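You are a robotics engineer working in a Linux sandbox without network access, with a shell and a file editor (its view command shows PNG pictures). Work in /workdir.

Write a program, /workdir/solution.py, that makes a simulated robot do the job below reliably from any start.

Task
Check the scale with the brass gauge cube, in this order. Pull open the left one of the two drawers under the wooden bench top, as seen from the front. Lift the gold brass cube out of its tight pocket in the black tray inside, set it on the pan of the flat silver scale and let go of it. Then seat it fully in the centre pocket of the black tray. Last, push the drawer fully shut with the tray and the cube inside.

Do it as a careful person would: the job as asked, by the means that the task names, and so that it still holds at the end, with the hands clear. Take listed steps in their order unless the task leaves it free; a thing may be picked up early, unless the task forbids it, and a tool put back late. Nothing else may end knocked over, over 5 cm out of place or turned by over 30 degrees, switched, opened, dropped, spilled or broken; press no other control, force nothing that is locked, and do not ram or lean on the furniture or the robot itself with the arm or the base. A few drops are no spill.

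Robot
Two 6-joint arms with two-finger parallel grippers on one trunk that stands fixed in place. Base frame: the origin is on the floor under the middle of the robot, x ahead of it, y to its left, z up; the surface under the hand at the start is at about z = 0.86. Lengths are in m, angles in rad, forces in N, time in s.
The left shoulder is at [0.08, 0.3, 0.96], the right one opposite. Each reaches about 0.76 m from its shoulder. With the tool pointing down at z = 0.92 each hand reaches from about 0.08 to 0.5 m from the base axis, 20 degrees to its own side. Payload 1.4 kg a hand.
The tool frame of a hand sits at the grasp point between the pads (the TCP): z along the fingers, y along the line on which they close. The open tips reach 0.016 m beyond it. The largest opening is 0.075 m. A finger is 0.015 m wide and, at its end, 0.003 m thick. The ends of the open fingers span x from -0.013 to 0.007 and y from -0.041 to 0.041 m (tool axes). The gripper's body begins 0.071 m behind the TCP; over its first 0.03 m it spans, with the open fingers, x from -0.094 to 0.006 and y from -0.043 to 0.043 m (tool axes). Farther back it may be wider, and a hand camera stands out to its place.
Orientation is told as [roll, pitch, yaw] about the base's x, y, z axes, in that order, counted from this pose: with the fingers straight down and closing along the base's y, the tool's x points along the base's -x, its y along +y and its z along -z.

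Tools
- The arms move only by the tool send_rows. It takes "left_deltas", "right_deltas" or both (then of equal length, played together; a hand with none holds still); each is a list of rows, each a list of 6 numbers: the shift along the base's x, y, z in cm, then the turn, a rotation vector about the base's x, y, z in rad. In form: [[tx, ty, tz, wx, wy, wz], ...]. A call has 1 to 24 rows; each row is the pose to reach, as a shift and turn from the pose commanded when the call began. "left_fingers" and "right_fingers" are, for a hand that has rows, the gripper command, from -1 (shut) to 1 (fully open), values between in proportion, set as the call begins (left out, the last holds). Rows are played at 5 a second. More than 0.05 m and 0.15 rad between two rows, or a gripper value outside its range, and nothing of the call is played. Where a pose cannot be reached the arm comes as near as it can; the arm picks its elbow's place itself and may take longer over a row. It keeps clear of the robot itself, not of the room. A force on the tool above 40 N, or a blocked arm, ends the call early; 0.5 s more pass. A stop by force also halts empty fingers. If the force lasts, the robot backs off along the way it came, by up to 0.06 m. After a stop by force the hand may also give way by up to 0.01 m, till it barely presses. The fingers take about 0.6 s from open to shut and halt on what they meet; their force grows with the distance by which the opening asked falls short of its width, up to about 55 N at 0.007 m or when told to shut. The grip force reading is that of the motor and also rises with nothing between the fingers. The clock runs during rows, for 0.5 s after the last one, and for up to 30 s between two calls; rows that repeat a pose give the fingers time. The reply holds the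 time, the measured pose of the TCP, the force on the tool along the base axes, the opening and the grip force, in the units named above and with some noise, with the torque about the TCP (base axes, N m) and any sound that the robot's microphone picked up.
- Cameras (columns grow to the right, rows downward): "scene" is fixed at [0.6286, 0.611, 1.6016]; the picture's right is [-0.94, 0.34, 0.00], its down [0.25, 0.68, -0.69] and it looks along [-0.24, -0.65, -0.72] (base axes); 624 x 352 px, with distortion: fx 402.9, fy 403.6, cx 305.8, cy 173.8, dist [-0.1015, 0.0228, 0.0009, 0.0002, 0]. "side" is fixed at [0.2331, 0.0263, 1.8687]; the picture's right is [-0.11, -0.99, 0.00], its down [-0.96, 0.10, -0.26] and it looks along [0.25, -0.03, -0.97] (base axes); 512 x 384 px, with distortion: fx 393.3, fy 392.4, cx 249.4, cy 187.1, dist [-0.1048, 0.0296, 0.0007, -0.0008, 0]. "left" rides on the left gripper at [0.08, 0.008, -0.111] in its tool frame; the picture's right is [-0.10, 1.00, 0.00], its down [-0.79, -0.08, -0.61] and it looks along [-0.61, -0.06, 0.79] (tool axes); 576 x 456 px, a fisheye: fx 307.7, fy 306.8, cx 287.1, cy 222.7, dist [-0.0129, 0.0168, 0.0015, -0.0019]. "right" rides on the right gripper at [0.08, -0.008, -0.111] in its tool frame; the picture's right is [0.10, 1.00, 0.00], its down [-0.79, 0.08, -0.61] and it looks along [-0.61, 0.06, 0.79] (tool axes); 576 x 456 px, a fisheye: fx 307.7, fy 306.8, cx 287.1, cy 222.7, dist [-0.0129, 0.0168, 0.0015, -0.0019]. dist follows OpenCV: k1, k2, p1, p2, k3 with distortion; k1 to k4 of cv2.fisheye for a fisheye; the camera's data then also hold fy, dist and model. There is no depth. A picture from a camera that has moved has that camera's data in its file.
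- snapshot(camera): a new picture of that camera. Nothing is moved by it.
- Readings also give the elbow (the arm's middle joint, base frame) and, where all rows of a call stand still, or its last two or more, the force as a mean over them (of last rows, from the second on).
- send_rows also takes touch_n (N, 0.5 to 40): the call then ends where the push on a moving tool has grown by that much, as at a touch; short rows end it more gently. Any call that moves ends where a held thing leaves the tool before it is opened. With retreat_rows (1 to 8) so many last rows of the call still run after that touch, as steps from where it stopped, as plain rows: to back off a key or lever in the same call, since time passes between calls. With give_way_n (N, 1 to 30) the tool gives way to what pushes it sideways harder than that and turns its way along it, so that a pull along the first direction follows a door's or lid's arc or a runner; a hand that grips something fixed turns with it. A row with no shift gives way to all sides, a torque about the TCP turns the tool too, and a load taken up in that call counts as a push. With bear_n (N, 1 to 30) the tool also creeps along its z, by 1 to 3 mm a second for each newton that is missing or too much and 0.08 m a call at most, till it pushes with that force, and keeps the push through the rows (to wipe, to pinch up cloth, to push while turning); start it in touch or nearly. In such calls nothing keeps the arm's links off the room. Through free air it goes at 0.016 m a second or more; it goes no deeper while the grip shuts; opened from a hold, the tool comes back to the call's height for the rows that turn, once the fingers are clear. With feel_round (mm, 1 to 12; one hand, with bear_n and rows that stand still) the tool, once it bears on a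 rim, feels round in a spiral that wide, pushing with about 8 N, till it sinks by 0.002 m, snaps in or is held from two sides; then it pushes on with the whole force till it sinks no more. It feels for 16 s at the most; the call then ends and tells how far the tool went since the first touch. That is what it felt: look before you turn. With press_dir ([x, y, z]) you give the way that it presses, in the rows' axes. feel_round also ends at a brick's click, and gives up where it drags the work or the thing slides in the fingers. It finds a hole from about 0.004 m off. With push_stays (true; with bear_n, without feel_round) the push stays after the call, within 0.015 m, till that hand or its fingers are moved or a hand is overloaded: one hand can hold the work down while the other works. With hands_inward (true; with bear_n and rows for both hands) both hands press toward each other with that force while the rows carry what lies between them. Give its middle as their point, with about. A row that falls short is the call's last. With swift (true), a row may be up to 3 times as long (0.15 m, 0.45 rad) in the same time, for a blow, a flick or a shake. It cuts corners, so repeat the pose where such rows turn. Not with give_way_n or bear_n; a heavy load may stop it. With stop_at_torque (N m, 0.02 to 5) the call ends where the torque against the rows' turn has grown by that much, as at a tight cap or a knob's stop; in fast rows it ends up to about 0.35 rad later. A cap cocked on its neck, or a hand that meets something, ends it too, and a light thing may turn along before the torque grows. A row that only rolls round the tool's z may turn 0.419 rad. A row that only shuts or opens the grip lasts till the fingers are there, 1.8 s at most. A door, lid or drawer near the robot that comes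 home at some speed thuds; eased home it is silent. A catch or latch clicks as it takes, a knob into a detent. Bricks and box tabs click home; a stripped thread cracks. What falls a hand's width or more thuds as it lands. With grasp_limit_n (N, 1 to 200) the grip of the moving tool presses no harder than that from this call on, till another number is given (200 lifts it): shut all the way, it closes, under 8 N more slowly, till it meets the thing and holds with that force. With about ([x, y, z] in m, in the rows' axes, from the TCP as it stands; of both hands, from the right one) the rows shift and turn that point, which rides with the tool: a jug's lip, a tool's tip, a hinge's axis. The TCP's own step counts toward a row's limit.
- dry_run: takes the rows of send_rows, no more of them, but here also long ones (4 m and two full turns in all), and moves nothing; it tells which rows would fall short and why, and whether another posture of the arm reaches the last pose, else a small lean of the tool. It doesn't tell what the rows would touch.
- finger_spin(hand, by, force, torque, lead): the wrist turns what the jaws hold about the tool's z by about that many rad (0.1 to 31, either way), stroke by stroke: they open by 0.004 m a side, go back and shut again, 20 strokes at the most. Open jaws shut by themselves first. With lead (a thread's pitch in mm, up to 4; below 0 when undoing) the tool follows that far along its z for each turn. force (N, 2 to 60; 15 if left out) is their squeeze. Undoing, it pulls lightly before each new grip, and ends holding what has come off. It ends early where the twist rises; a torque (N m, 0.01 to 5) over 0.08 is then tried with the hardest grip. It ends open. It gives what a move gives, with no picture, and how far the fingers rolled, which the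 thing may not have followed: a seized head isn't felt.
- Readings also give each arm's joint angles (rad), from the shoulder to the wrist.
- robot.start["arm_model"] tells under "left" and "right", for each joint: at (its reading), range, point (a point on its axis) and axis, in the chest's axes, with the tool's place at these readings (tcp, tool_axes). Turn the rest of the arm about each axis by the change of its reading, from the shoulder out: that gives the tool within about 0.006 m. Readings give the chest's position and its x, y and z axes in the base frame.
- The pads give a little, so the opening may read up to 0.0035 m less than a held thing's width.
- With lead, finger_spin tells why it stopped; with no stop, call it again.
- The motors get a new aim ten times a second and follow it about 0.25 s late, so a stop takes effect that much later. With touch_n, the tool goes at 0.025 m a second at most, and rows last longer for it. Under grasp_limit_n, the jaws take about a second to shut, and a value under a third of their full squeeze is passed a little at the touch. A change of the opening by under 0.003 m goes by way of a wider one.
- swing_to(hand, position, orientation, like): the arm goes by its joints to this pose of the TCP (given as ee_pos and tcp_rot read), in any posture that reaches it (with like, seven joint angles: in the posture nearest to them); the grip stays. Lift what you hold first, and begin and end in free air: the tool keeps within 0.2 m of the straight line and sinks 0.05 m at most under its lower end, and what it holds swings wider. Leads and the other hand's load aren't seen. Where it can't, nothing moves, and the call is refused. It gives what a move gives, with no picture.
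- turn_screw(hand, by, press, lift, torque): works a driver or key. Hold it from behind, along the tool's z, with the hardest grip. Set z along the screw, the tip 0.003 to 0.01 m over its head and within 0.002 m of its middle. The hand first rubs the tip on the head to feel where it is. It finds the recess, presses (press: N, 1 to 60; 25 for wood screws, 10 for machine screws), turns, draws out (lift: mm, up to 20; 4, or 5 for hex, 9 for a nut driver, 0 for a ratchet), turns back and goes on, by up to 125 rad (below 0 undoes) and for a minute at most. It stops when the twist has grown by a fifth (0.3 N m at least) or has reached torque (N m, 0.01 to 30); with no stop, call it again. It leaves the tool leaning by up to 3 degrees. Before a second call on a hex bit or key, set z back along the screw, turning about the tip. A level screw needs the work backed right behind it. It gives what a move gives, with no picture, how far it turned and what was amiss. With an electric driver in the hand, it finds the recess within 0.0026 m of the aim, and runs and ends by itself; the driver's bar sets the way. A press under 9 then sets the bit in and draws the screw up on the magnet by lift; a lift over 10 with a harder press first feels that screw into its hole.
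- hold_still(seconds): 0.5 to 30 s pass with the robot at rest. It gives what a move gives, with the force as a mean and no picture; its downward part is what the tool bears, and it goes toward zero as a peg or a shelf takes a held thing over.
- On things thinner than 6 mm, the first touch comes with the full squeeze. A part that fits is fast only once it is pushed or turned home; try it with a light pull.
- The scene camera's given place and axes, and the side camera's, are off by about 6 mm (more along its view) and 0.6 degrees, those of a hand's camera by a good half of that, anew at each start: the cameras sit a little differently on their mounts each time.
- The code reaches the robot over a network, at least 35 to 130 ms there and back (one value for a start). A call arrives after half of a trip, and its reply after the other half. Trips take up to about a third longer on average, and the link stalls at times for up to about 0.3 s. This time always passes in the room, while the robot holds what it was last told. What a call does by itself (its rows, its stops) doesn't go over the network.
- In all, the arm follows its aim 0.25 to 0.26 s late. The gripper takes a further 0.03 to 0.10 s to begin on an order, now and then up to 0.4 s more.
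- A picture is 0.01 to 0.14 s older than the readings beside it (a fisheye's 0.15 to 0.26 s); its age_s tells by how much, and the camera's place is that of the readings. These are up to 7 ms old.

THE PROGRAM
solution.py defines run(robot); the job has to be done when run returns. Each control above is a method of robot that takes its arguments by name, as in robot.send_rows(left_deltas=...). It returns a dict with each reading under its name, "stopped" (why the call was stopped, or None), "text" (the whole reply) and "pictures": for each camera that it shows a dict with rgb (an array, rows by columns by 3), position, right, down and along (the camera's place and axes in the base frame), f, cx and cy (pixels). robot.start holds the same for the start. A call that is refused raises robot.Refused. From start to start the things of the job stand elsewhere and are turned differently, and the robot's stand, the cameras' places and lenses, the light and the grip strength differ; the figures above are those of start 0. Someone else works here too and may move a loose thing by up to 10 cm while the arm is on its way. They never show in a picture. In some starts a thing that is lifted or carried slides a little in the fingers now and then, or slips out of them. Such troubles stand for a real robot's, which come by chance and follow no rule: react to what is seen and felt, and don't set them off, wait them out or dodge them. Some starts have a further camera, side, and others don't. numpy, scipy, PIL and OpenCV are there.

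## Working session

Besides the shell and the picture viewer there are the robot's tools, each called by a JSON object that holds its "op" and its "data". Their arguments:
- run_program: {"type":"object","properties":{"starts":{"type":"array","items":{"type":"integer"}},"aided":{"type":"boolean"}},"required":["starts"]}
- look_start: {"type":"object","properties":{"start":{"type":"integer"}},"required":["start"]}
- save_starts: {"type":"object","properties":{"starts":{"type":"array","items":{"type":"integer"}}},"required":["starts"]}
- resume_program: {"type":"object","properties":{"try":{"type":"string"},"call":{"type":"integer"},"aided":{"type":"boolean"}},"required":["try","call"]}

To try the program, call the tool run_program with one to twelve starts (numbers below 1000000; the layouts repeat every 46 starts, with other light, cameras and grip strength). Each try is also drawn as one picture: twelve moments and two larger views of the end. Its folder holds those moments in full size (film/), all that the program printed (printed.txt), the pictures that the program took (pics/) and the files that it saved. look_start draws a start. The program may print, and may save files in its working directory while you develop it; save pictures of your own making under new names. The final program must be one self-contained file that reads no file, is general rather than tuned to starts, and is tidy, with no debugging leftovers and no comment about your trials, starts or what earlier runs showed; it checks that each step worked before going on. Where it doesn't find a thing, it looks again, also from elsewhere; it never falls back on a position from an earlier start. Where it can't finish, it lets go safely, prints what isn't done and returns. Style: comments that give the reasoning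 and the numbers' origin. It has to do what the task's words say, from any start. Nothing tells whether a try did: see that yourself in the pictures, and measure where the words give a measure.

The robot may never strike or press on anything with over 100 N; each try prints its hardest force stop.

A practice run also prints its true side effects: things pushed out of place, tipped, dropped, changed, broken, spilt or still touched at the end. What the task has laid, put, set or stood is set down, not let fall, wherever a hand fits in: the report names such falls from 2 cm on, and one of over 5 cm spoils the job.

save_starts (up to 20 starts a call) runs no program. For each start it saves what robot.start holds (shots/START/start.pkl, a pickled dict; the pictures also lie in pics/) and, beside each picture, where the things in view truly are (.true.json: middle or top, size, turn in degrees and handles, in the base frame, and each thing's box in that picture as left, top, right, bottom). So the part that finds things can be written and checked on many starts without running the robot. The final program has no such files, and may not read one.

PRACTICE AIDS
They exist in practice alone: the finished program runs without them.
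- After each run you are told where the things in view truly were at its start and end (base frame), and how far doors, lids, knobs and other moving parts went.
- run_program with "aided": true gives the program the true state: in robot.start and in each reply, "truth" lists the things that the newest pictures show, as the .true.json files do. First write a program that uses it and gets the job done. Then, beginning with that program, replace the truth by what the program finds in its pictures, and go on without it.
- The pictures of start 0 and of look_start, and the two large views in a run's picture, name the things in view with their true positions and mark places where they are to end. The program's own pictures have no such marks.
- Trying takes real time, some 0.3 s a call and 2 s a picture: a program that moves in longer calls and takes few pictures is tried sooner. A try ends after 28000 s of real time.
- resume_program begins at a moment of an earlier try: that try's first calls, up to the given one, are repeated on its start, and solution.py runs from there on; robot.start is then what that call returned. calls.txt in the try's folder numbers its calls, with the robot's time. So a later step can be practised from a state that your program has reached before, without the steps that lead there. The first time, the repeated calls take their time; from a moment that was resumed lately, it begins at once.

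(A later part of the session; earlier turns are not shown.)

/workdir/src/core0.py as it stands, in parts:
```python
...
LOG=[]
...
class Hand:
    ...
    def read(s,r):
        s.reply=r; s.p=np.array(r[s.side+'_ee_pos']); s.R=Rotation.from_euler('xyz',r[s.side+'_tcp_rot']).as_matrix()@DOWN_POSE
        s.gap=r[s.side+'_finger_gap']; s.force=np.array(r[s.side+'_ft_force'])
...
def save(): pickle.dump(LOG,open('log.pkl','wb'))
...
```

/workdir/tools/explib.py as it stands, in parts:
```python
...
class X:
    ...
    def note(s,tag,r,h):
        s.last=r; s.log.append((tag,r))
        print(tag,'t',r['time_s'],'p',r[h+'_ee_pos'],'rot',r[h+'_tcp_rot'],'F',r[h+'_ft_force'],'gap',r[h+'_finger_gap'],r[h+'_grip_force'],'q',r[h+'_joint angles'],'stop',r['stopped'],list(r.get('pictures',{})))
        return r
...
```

```bash
cd /workdir; ls; ls runs src tools; cat src/core0.py
```

```text
pics
runs
shots
solution.py
src
start0
tools
runs:
004_start1
005_start1
006_start2
007_start6
008_start0
008_start15
008_start20
008_start7

src:
core0.py
exp1.py

tools:
cam.py
explib.py
kin.py
lay.py
mont.py
truth.py
import numpy as np, pickle, itertools
import cv2
from scipy.spatial.transform import Rotation
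np.set_printoptions(precision=4,suppress=True,linewidth=200)
UP=np.array([0.,0,1]); DOWN_POSE=np.diag([-1.,1,-1]); deg=np.pi/180
def turn(v): return Rotation.from_rotvec(np.array(v,float)).as_matrix()
def turn_vector(R): return Rotation.from_matrix(R).as_rotvec()
def about(axis,angle):
    angle=np.asarray(angle,float); R=np.zeros(angle.shape+(3,3)); i,j=(axis+1)%3,(axis+2)%3
    R[...,axis,axis]=1; R[...,i,i]=R[...,j,j]=np.cos(angle); R[...,j,i]=np.sin(angle); R[...,i,j]=-np.sin(angle)
    return R
def tool(yaw,tilt): return about(2,yaw)@about(1,-np.asarray(tilt))@DOWN_POSE
BASE={'left':np.array([0.06,0.3,0.96]),'right':np.array([0.06,-0.3,0.96])}
UPPER=0.264; FORE=np.hypot(0.245,0.06); WRIST=0.074; HAND=np.array([0.044,0,0.1663])
LOW=np.array([-2.5,-1.535,0,-1.535,-1.535,-2.059]); HIGH=np.array([2.5,2.059,2.81,1.535,1.535,2.059])
CRANK=np.arctan2(0.06,0.245)
def joints_for(side,p,R):
    w=p-R@HAND-BASE[side]
    az=np.arctan2(w[...,1],w[...,0])
    M=about(2,-az)@R@DOWN_POSE
    pitch=np.arctan2(M[...,0,2],M[...,2,2]); sway=-np.arcsin(np.clip(M[...,1,2],-1,1)); roll=np.arctan2(M[...,1,0],M[...,1,1])
    r=np.hypot(w[...,0],w[...,1])-0.02+WRIST*np.sin(pitch); z=w[...,2]+WRIST*np.cos(pitch)
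    c=(r*r+z*z-UPPER**2-FORE**2)/(2*UPPER*FORE)
    bend=np.arccos(np.clip(c,-1,1))
    lift=np.arctan2(r,z)-np.arctan2(FORE*np.sin(bend),UPPER+FORE*np.cos(bend))
    q=np.stack([az,lift,bend,(pitch-lift-bend-CRANK)%(2*np.pi)-np.pi,sway,roll],-1)
    slack=np.minimum(q-LOW,HIGH-q); slack[...,2]=np.where(c>1,1-c,slack[...,2])
    return q,slack
def pose_of(side,q):
    az,lift,bend,nod,sway,roll=np.moveaxis(q,-1,0)
    pitch=nod+lift+bend+CRANK-np.pi
    Z=about(2,az)
    def at(r,z): return BASE[side]+Z[...,:,0]*r[...,None]+UP*z[...,None]
    r=0.02+UPPER*np.sin(lift); z=UPPER*np.cos(lift); elbow=at(r,z)
    r=r+FORE*np.sin(lift+bend); z=z+FORE*np.cos(lift+bend); knuckle=at(r,z)
    w=at(r-WRIST*np.sin(pitch),z-WRIST*np.cos(pitch))
    R=Z@about(1,pitch)@about(0,sway)@about(2,roll)@DOWN_POSE
    return w+R@HAND,R,elbow,knuckle
LOG=[]
def things(r):
    return {x['name']:x for x in r['truth']}
class Hand:
    def __init__(s,robot,side):
        s.robot=robot; s.side=side; s.read(robot.start); s.aim_p,s.aim_R=s.p.copy(),s.R.copy()
    def read(s,r):
        s.reply=r; s.p=np.array(r[s.side+'_ee_pos']); s.R=Rotation.from_euler('xyz',r[s.side+'_tcp_rot']).as_matrix()@DOWN_POSE
        s.gap=r[s.side+'_finger_gap']; s.force=np.array(r[s.side+'_ft_force'])
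    def follow(s,poses,gap=None,tag='',**kw):
        if gap is not None: kw[s.side+'_fingers']=float(np.clip(gap/0.0375-1,-1,1))
        for i in range(0,len(poses),24):
            part=poses[i:i+24]
            rows=[np.r_[(p-s.aim_p)*100,turn_vector(R@s.aim_R.T)].tolist() for p,R in part]
            r=s.robot.send_rows(**{s.side+'_deltas':rows},**kw); s.read(r)
            extra=[l for l in r['text'].split('\n') if not l.startswith(('left','right','chest','time_s')) or 'short' in l]
            if r['stopped']:
                path=[(s.aim_p,s.aim_R)]+list(part)
                k=int(np.argmin([np.linalg.norm(p-s.p) for p,_ in path])); s.aim_p,s.aim_R=path[k]
            else: s.aim_p,s.aim_R=part[-1]
            print(f'{s.side[0]} {tag} t={r["time_s"]} p={s.p} err={((s.p-s.aim_p)*1000).round(1)} {(turn_vector(s.R@s.aim_R.T)/deg).round(1)} F={s.force} gap={s.gap} {r[s.side+"_grip_force"]} q={joints_for(s.side,s.p,s.R)[0].round(2)}',extra or '')
            LOG.append((tag,s.side,s.aim_p,s.aim_R,r))
            if r['stopped']: return False
        return True
    def line(s,p,R=None,step=0.025,hold=0,**kw):
        R=s.aim_R if R is None else R; w=turn_vector(R@s.aim_R.T); p=np.array(p,float)
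        n=int(max(1,np.ceil(np.linalg.norm(p-s.aim_p)/step),np.ceil(np.linalg.norm(w)/0.12)))
        return s.follow([(s.aim_p+(p-s.aim_p)*k/n,turn(w*k/n)@s.aim_R) for k in list(range(1,n+1))+[n]*hold],**kw)
    def swing(s,p,R,hold=0,**kw):
        a=joints_for(s.side,s.aim_p,s.aim_R)[0]; b,sl=joints_for(s.side,np.array(p,float),R)
        if sl.min()<0: print('UNREACHABLE',p,sl)
        for n in range(1,200):
            P,Q=pose_of(s.side,np.linspace(a,b,n+1))[:2]
            if np.linalg.norm(np.diff(P,axis=0),axis=1).max()<0.04 and np.linalg.norm(turn_vector(Q[1:]@Q[:-1].transpose(0,2,1)),axis=1).max()<0.14: break
        poses=list(zip(P,Q))[1:]
        return s.follow(poses+poses[-1:]*hold,**kw)
    def snap(s,tag,cam=None):
        r=s.robot.snapshot(camera=cam or s.side); LOG.append((tag,s.side,s.p,s.R,dict(r,gap=s.gap))); return r
def save(): pickle.dump(LOG,open('log.pkl','wb'))
def handle_pose(yaw,tilt,roll,swivel): return tool(yaw,tilt)@about(2,roll*np.pi/2)@about(1,swivel)
```

```bash
cd /workdir; cat src/exp1.py; cat tools/cam.py tools/truth.py tools/lay.py tools/mont.py
```

```text
def slack_of(side,P,R):
    q,sl=joints_for(side,P,R); sl[...,2]-=0.3
    return sl.min(-1)
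def plan_pull(H,yaw,u,v,D=0.38):
    best=[]
    ds=np.linspace(0,D,20)
    for h,roll,sw,dv,t0,t1 in itertools.product(BASE,(1,-1),range(-30,31,10),(-0.02,0,0.02),(62,68,74,80),(25,35,45,55)):
        ts=(t0+(t1-t0)*ds/D)*deg
        R=handle_pose(yaw,ts,roll,sw*deg); P=H+dv*v-ds[:,None]*u
        m=slack_of(h,P,R).min()
        best.append((min(m,0.35)-0.002*abs(sw)-2*abs(dv)-0.001*abs(t0-68)-0.001*abs(t1-40),h,roll,sw,dv,t0,t1,P,R))
    best.sort(key=lambda x:-x[0]); print(best[0][:7]); return best[0]
def park(h):
    sg=1 if h.side=='left' else -1
    h.swing([0.26,sg*0.42,1.10],tool(sg*0.5,35*deg))
def look_pose(side,target,dist,yaws,tilts):
    best=None
    for y in yaws:
        for t in tilts:
            R=tool(y,t*deg); cam=target-dist*(R@np.array([-0.33,0,0.944])); p=cam-R@np.array([0.08,0,-0.111])
            m=min(slack_of(side,p,R),0.3)-0.002*abs(t-tilts[0])-0.05*abs(y-yaws[0])
            if best is None or m>best[0]: best=(m,p,R)
    return best
def run(robot):
    hands={s:Hand(robot,s) for s in BASE}
    d=things(robot.start)['left inspection bench drawer']
    H=np.array(d['handles'][0]); u=-np.array(d['axis']); u/=np.linalg.norm(u); yaw=np.arctan2(u[1],u[0]); v=np.cross(UP,u)
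    try:
        for s,y in (('left',-25),('right',20)):
            h=hands[s]
            if h.p[2]<0.98: h.line(h.p+[-0.05,0,0.13],tool(0,15*deg),tag='rise')
            h.swing([0.31,BASE[s][1],1.08],tool(y*deg,45*deg),tag='survey'); h.snap('survey')
        _,s,roll,sw,dv,t0,t1,P,R=plan_pull(H,yaw,u,v)
        h=hands[s]; o=hands['left' if s=='right' else 'right']; park(o)
        back=-0.94*u+0.34*UP
        h.swing(P[0]+0.16*back,R[0],gap=0.05,tag='pre0'); h.snap('handle0')
        h.line(P[0]+0.06*back,tag='pre1'); h.snap('handle1')
        h.line(P[0]-(h.p-h.aim_p)*[0,0,1],step=0.01,tag='at'); h.snap('handle2')
        h.line(h.aim_p,gap=0,hold=2,tag='shut')
        h.follow([(P[0]+(p-P[0])*k,r) for p,r,k in [(P[1],R[0],0.3),(P[1],R[0],0.6)]]+list(zip(P,R))[1:],tag='pull')
        h.line(h.aim_p,gap=0.035,hold=2,tag='open')
        h.line(h.aim_p-0.06*h.aim_R[:,2],tag='back'); r=h.snap('handle3')
        h.line(h.aim_p+0.12*UP,tag='rise')
        park(h)
        r=h.snap('fixed','scene'); T=things(r); r=h.snap('fixed','side'); T.update(things(r))
        for n in T:
            if 'cube' in n or 'tray' in n:
                c=np.array(T[n].get('centre',T[n].get('top')))-np.array(T['left inspection bench drawer']['handles'][0]); print('REL',n,round(c@u,3),round(c@v,3),round(c[2],3),T[n]['yaw']-round(yaw/deg),T[n]['size'])
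        C=np.array(T['black sample tray']['centre'])
        ys=[yaw,yaw+np.pi/2,yaw-np.pi/2]
        c={s:look_pose(s,C,0.27,ys,[10,0,20,30]) for s in BASE}; s=max(c,key=lambda s:c[s][0]+0.05*(s=='right')); h=hands[s]
        h.swing(c[s][1]+0.05*UP,c[s][2],gap=0.075,tag='over'); h.snap('tray0')
        h.line(c[s][1]-0.04*UP,tag='over'); h.snap('tray1')
        h.line(c[s][1]+0.09*UP,tag='up')
        C=H+0.124*u-0.184*v; C[2]=0.878
        s2='left' if C[1]>0.1 else 'right'
        if s2!=s: park(h)
        h=hands[s2]; w=C-BASE[s2]; az=np.arctan2(w[1],w[0])
        c=look_pose(s2,C,0.30,[az],[45,55,35])
        h.swing(c[1],c[2],tag='scale'); h.snap('scale')
    finally: save()
import numpy as np, cv2
def project(c,P,pos=None,R=None):
    if R is None: R=np.array([c['right'],c['down'],c['along']],float); pos=np.array(c['position'],float)
    q=(np.asarray(P,float)-pos)@R.T
    x,y,z=q[...,0],q[...,1],q[...,2]; d=c['dist']
    if c['model']=='fisheye':
        r=np.hypot(x,y); t=np.arctan2(r,z); t2=t*t
        td=t*(1+t2*(d[0]+t2*(d[1]+t2*(d[2]+t2*d[3]))))
        s=td/np.maximum(r,1e-9); a,b=x*s,y*s; ok=t<1.2
    else:
        zz=np.maximum(z,1e-3); x=x/zz;y=y/zz; r2=x*x+y*y; k=1+r2*(d[0]+r2*(d[1]+r2*d[4]))
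        a=x*k+2*d[2]*x*y+d[3]*(r2+2*x*x); b=y*k+d[2]*(r2+2*y*y)+2*d[3]*x*y; ok=(z>0.01)&(r2<2.5)
    uv=np.stack([c['f']*a+c['cx'],c['fy']*b+c['cy']],-1)
    uv[~ok]=-1e4
    return uv
def warp(c,P,**k):
    uv=project(c,P,**k).astype('float32')
    return cv2.remap(c['rgb'],uv[...,0],uv[...,1],cv2.INTER_CUBIC)
import json,glob,pickle,numpy as np
def truth(i):
    T={}
    for f in glob.glob(f'/workdir/shots/{i}/pics/*.true.json'):
        for t in json.load(open(f))['things']: T[t['name']]=t
    return T
def start(i): return pickle.load(open(f'/workdir/shots/{i}/start.pkl','rb'))
import numpy as np
LAY=[((0.643,-0.171),-45,2),((0.643,-0.1),-45,4),((0.643,-0.03),-45,23),((0.679,0.006),-45,18),((0.714,-0.1),-45,20),((0.714,-0.03),-45,0),((0.714,0.041),-45,14),((0.75,0.006),-45,15),
((0.626,-0.116),0,28),((0.626,-0.016),0,3),((0.626,0.084),0,10),((0.626,0.184),0,11),((0.676,0.034),0,1),((0.676,0.334),0,7)]
def frames():
    for (x,y),a,s in LAY:
        a=np.radians(a); yield s,np.array([x,y,0.758]),a,np.array([np.cos(a),np.sin(a),0]),np.array([-np.sin(a),np.cos(a),0])
import sys,cv2,numpy as np
def mont(files,out,cols=3,scale=1.0,gamma=1.0):
    ims=[]
    for f in files:
        im=cv2.imread(f) if isinstance(f,str) else f
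        if gamma!=1: im=((im/255.)**gamma*255).astype('uint8')
        if scale!=1: im=cv2.resize(im,None,fx=scale,fy=scale,interpolation=cv2.INTER_CUBIC if scale>1 else cv2.INTER_AREA)
        im=im.copy()
        if isinstance(f,str): cv2.putText(im,f.split('/')[-1][:-4],(4,14),0,0.45,(0,0,255),1)
        ims.append(im)
    h=max(i.shape[0] for i in ims); w=max(i.shape[1] for i in ims)
    ims=[np.pad(i,((0,h-i.shape[0]),(0,w-i.shape[1]),(0,0))) for i in ims]
    while len(ims)%cols: ims.append(np.zeros_like(ims[0]))
    cv2.imwrite(out,np.vstack([np.hstack(ims[k:k+cols]) for k in range(0,len(ims),cols)]))
if __name__=='__main__':
    mont(sys.argv[4:],sys.argv[1],int(sys.argv[2]),float(sys.argv[3]))
```

```bash
cd /workdir; ls runs/008_start0 runs/008_start0/pics runs/008_start0/film; cat runs/008_start0/printed.txt | cut -c1-260; cat shots/0/pics/*side*.true.json | head -c 3000
```

```text
runs/008_start0:
calls.txt
film
film.png
log.pkl
pics
printed.txt
solution.py

runs/008_start0/film:
00_0s.png
01_6s.png
02_6s.png
03_14s.png
04_19s.png
05_19s.png
06_25s.png
07_25s.png
08_30s.png
09_30s.png
10_30s.png
11_31s.png

runs/008_start0/pics:
000_left.json
000_left.png
000_right.json
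000_right.png
000_scene.json
000_scene.png
000_side.json
000_side.png
003_left.json
003_left.png
007_right.json
007_right.png
011_left.json
011_left.png
013_left.json
013_left.png
015_left.json
015_left.png
022_left.json
022_left.png
026_scene.json
026_scene.png
027_side.json
027_side.png
l rise t=1.8 p=[0.3484 0.2983 1.0116] err=[-0.8 -0.9 -4.4] [-0.3  1.1 -0.2] F=[-1.5 -0.4 -2.9] gap=0.0752 0.2 q=[-0.    0.01  1.43  1.21 -0.    0.  ] 
l survey t=3.6 p=[0.3093 0.2995 1.0799] err=[-0.7 -0.5 -0.1] [0.1 0.4 0.2] F=[ 1.7 -1.   2.3] gap=0.0752 0.1 q=[ 0.2  -0.49  1.68  1.04 -0.43 -0.48] 
r rise t=5.8 p=[ 0.3466 -0.2995  1.0107] err=[-1.   0.1 -4.1] [-0.2  0.5  0.2] F=[5.6 0.5 2.5] gap=0.075 0.2 q=[ 0.   -0.01  1.46  1.2  -0.   -0.  ] 
r survey t=7.4 p=[ 0.3088 -0.2989  1.0794] err=[-1.2  1.1 -0.6] [-0.2  0.4 -0.1] F=[1.5 0.3 3.7] gap=0.075 0.1 q=[-0.16 -0.52  1.7   1.01  0.35  0.38] 
(np.float64(0.2036985895524433), 'left', -1, -20, -0.02, 74, 25)
r  t=9.9 p=[ 0.2608 -0.4185  1.0983] err=[ 0.8  1.5 -1.7] [-0.  -0.   0.3] F=[-0.4  0.3 -2.4] gap=0.075 0.0 q=[-0.55 -0.43  1.5   1.22  0.03  0.04] 
l pre0 t=13.6 p=[0.592  0.0619 0.8142] err=[-1.5 -0.3  1.8] [ 0.3  0.1 -0.1] F=[-2.2  1.7  3.6] gap=0.0501 0.0 q=[-0.32  0.98  1.69 -1.07 -0.1   1.44] 
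l pre1 t=15.1 p=[ 0.6609 -0.0042  0.7851] err=[0.9 0.1 6.7] [ 0.1 -0.7 -0.2] F=[-8.4  3.8  5.6] gap=0.0501 0.0 q=[-0.4   1.28  1.13 -0.83 -0.03  1.46] 
l at t=17.3 p=[ 0.7019 -0.0441  0.7578] err=[2.  0.  6.5] [ 0.2 -0.7 -0.2] F=[-13.6   6.8   6.8] gap=0.0501 0.1 q=[-0.43  1.57  0.58 -0.57  0.01  1.47] 
l shut t=19.0 p=[ 0.7068 -0.048   0.7762] err=[ 6.9 -3.9 24.9] [-3.7 -2.4  0.2] F=[-3.6  1.1  2.9] gap=0.0103 55.2 q=[-0.44  1.57  0.56 -0.6   0.01  1.52] 
l pull t=23.8 p=[0.4393 0.2252 0.7559] err=[ 8.1  0.6 -2.1] [-2.  -1.2  2.7] F=[ 6.7  0.8 -1.7] gap=0.0109 54.7 q=[-0.1   0.51  2.12 -0.3   0.01  1.02] 
l open t=25.2 p=[0.4312 0.2249 0.7529] err=[ 0.   0.3 -5.1] [-0.4  0.5  0.8] F=[ 3.7  0.2 -4.9] gap=0.0346 0.0 q=[-0.11  0.51  2.11 -0.26  0.02  0.99] 
l back t=26.4 p=[0.4018 0.2278 0.8079] err=[ 2.   0.9 -1.2] [-0.2  0.1  0.5] F=[ 3.2  1.1 -2. ] gap=0.0346 0.0 q=[-0.11  0.22  2.21 -0.08  0.02  0.98] 
l rise t=28.1 p=[0.3979 0.2274 0.9239] err=[-1.9  0.5 -5.2] [-0.2  0.7  0.4] F=[ 0.4  0.8 -1.6] gap=0.0346 0.0 q=[-0.12 -0.07  1.96  0.47  0.02  0.98] 
l  t=30.3 p=[0.2606 0.4209 1.0975] err=[ 0.6  0.9 -2.5] [-0.2  0.3 -0.1] F=[ 1.  -1.9 -2.7] gap=0.0346 0.0 q=[ 0.56 -0.42  1.5   1.22 -0.03 -0.05] 
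REL brass cube 0.247 -0.192 -0.031 -90.0 [0.025, 0.025, 0.025]
REL black sample tray middle centre pocket 0.289 -0.151 -0.043 -90.0 [0.028, 0.028]
Traceback (most recent call last):
  File "solution.py", line 127, in run
    C=np.array(T['black sample tray']['centre'])
               ~^^^^^^^^^^^^^^^^^^^^^
KeyError: 'black sample tray'
{"time_s": 0.0, "things": [{"name": "left inspection bench drawer", "centre": [0.851, -0.167, 0.737], "handles": [[0.714, -0.03, 0.758]], "moves": "slides", "axis": [-0.71, 0.71, 0.0], "now": 0.0, "shut_open": [0.0, 0.445], "box": [234, 117, 264, 139]}, {"name": "parts scale pan", "top": [0.684, -0.26, 0.878], "size": [0.146, 0.14], "yaw": -135.0}, {"name": "parts scale tare button", "centre": [0.572, -0.226, 0.879], "handles": [[0.572, -0.226, 0.881]], "moves": "slides", "axis": [0.0, 0.0, -1.0], "now": -0.0, "shut_open": [0.0, 0.002], "box": [323, 148, 329, 155]}, {"name": "hand brush", "centre": [0.318, -0.502, 0.899], "size": [0.284, 0.036, 0.078], "yaw": -132.0, "tilt": 0, "foot_top_z": [0.86, 0.938], "handles": [[0.375, -0.439, 0.923]], "box": [447, 220, 503, 268]}, {"name": "parts scale", "centre": [0.672, -0.247, 0.869], "size": [0.17, 0.22, 0.018], "yaw": -135.0, "tilt": 0, "foot_top_z": [0.86, 0.878], "box": [282, 76, 372, 163]}, {"name": "inspection card", "centre": [0.537, -0.636, 0.86], "size": [0.127, 0.076, 0.0], "yaw": -131.0, "tilt": 0, "foot_top_z": [0.86, 0.86], "box": [444, 129, 493, 174]}, {"name": "right inspection bench drawer", "centre": [0.35, -0.667, 0.737], "handles": [[0.214, -0.53, 0.758]], "moves": "slides", "axis": [-0.71, 0.71, 0.0], "now": 0.0, "shut_open": [0.0, 0.445]}]}
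```

View /workdir/start0/pics/000_scene.png

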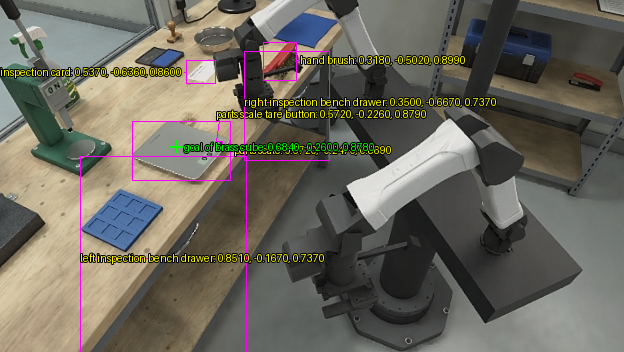

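```bash
cd /workdir; python3 tools/mont.py /tmp/m.png 3 1 runs/008_start0/pics/{003_left,007_right,011_left,013_left,015_left,022_left,026_scene,027_side}.png
```

```text
(no output)
```

View /tmp/m.png

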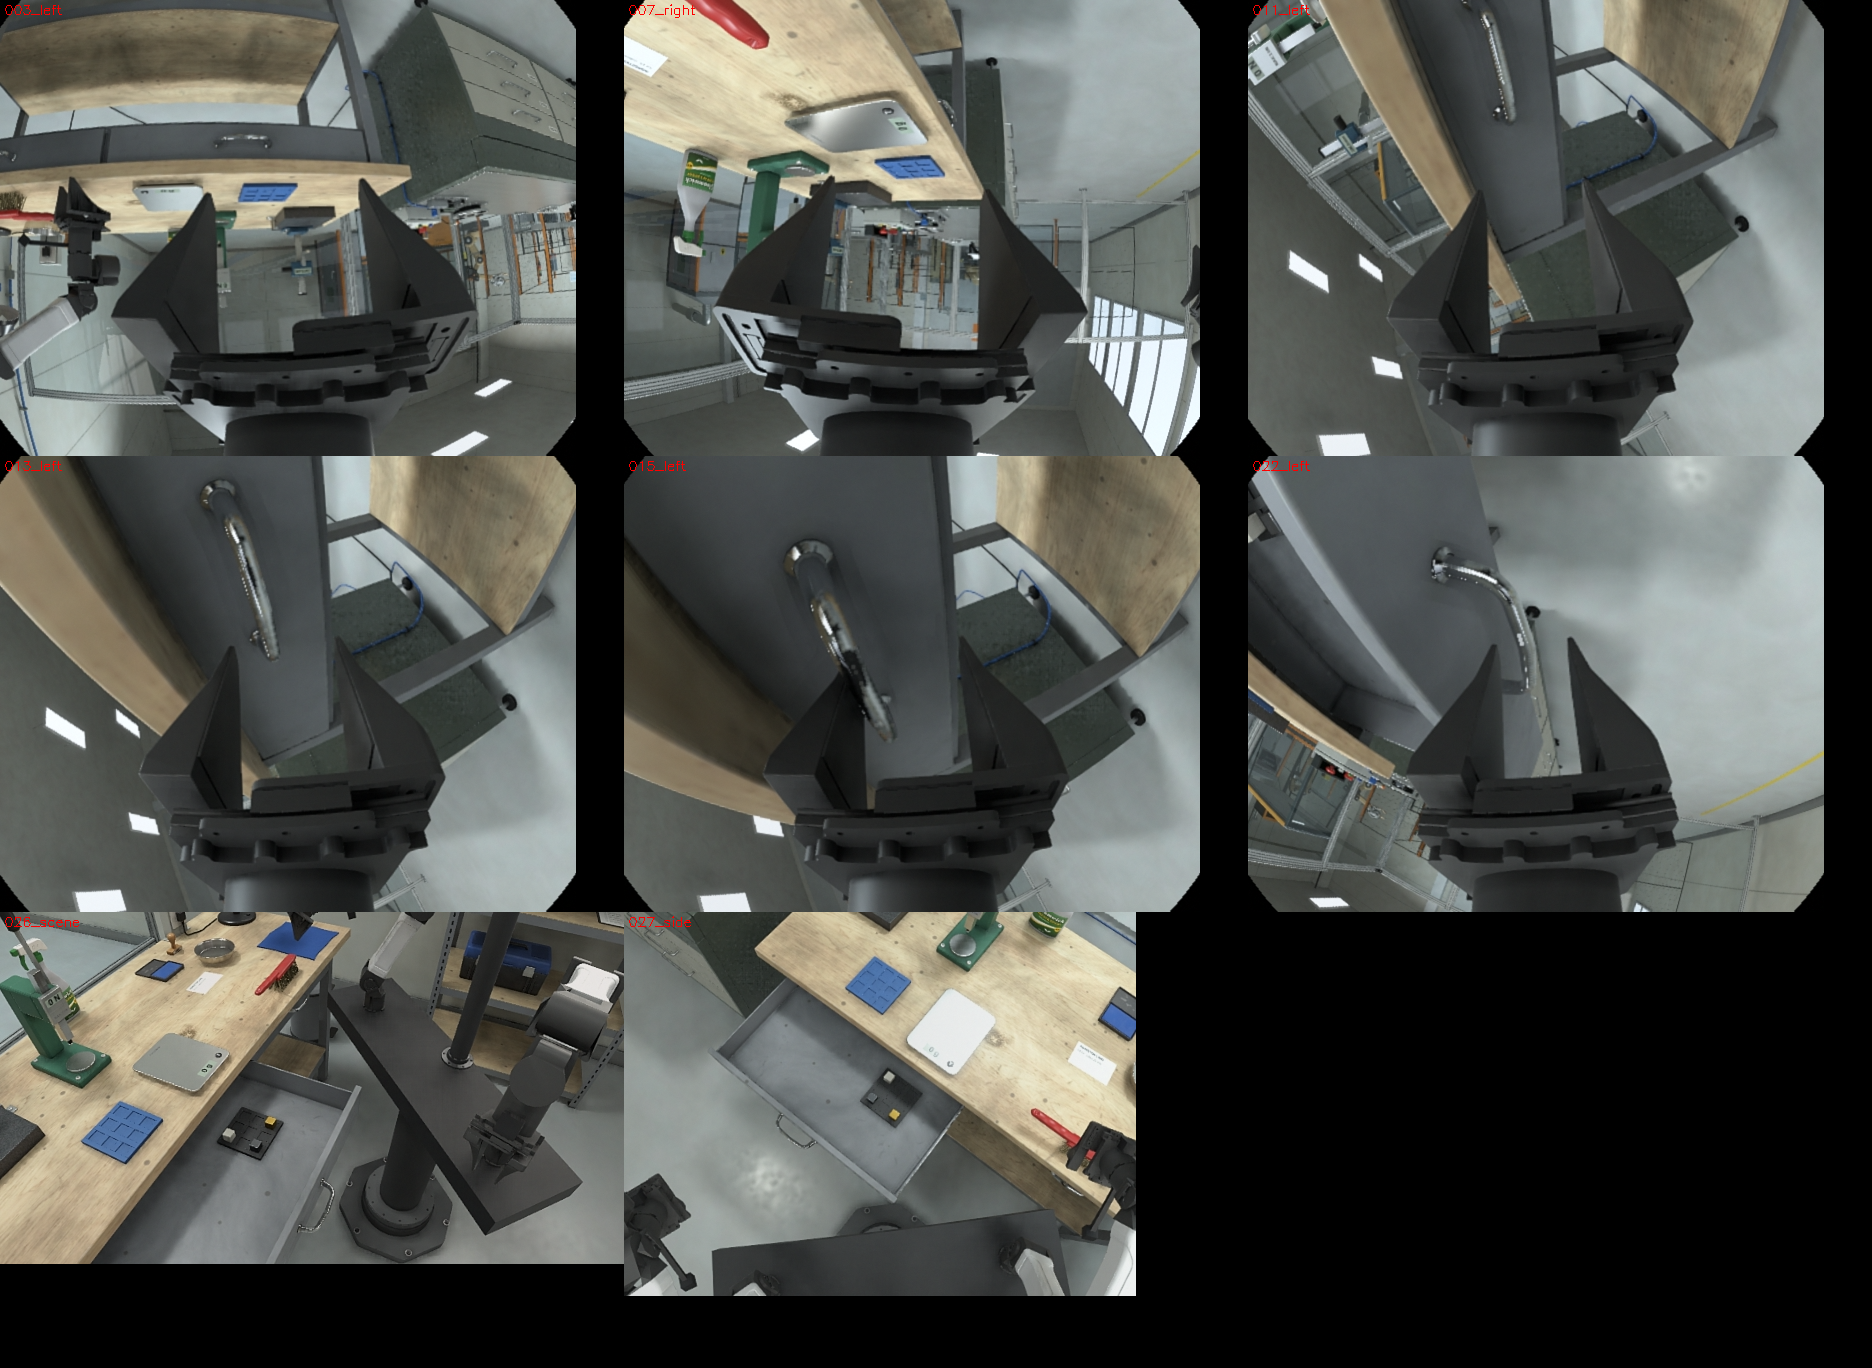

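```bash
cd /workdir; python3 tools/mont.py /tmp/m.png 1 2 runs/005_start1/pics/027_right.png; tail -5 runs/005_start1/printed.txt | cut -c1-300
```

```text
back t 19.6 p [0.2919, 0.05, 0.7523] rot [0.653, 0.167, -1.681] F [0.6, -1.4, -2.7] gap 0.0483 0.0 q [1.183, 0.679, 0.0, 2.176, 0.066, 2.211, -0.628] stop None []
up t 23.4 p [0.2964, 0.2479, 0.98] rot [0.007, 0.003, -0.015] F [-1.9, -0.8, -3.0] gap 0.0749 0.0 q [0.188, 0.054, 0.0, 1.77, 1.323, 1.576, 0.173] stop None []
[{'name': 'left inspection bench drawer', 'centre': [0.504, 0.034, 0.737], 'handles': [[0.31, 0.034, 0.758]], 'moves': 'slides', 'axis': [-1.0, 0.0, 0.0], 'now': 0.3657, 'shut_open': [0.0, 0.445]}, {'name': 'brass cube', 'centre': [0.436, -0.127, 0.727], 'size': [0.025, 0.025, 0.025], 'yaw': -90.0, 
over t 25.8 p [0.4579, -0.0336, 0.9071] rot [0.012, -0.086, -0.002] F [6.1, 3.5, 0.2] gap 0.0752 0.1 q [0.553, 1.086, 0.0, 0.456, 1.52, 1.606, 0.553] stop None []
[{'name': 'left inspection bench drawer', 'centre': [0.504, 0.034, 0.737], 'handles': [[0.31, 0.034, 0.758]], 'moves': 'slides', 'axis': [-1.0, 0.0, 0.0], 'now': 0.3657, 'shut_open': [0.0, 0.445]}, {'name': 'brass cube', 'centre': [0.436, -0.127, 0.727], 'size': [0.025, 0.025, 0.025], 'yaw': -90.0, 
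```

View /tmp/m.png

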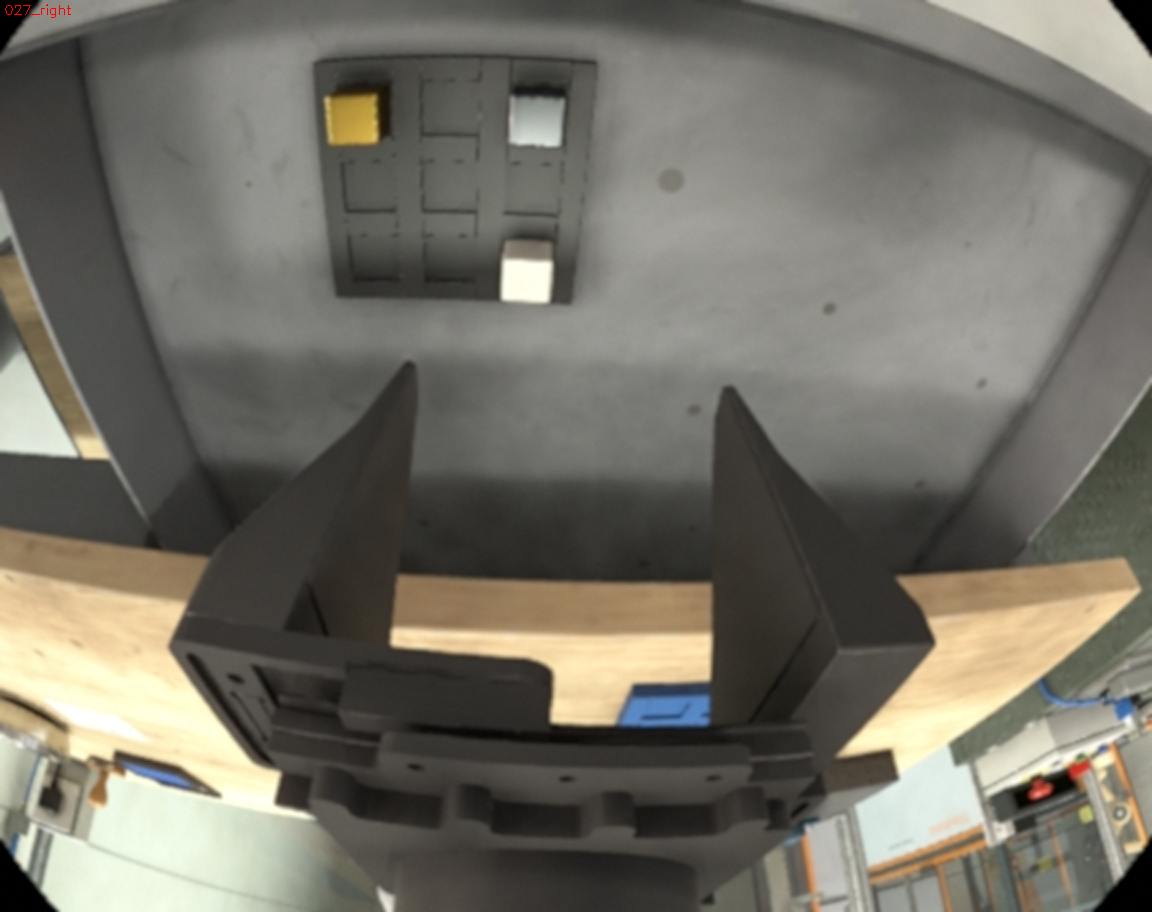

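```bash
cd /workdir; python3 - <<'E'
s=open('src/core0.py').read()
s=s.replace("LOG=[]\n","LOG=[]; TXT=[]\ndef note(*a): TXT.append(' '.join(str(x) for x in a))\n")
s=s.replace("            print(f'{s.side[0]} {tag}","            note(f'{s.side[0]} {tag}")
s=s.replace("def save(): pickle.dump(LOG,open('log.pkl','wb'))","def save(): pickle.dump(LOG,open('log.pkl','wb')); open('log.txt','w').write('\\n'.join(TXT)+'\\n')")
open('src/core0.py','w').write(s)
s=open('src/exp1.py').read()
s=s.replace("print(best[0][:7])","note(best[0][:7])")
s=s.replace("print('REL',n,","note('REL',n,")
s=s.replace("C=np.array(T['black sample tray']['centre'])","C=np.array(T['black sample tray middle centre pocket']['top'])")
open('src/exp1.py','w').write(s)
E
cat src/core0.py src/exp1.py > solution.py
```

```text
(no output)
```

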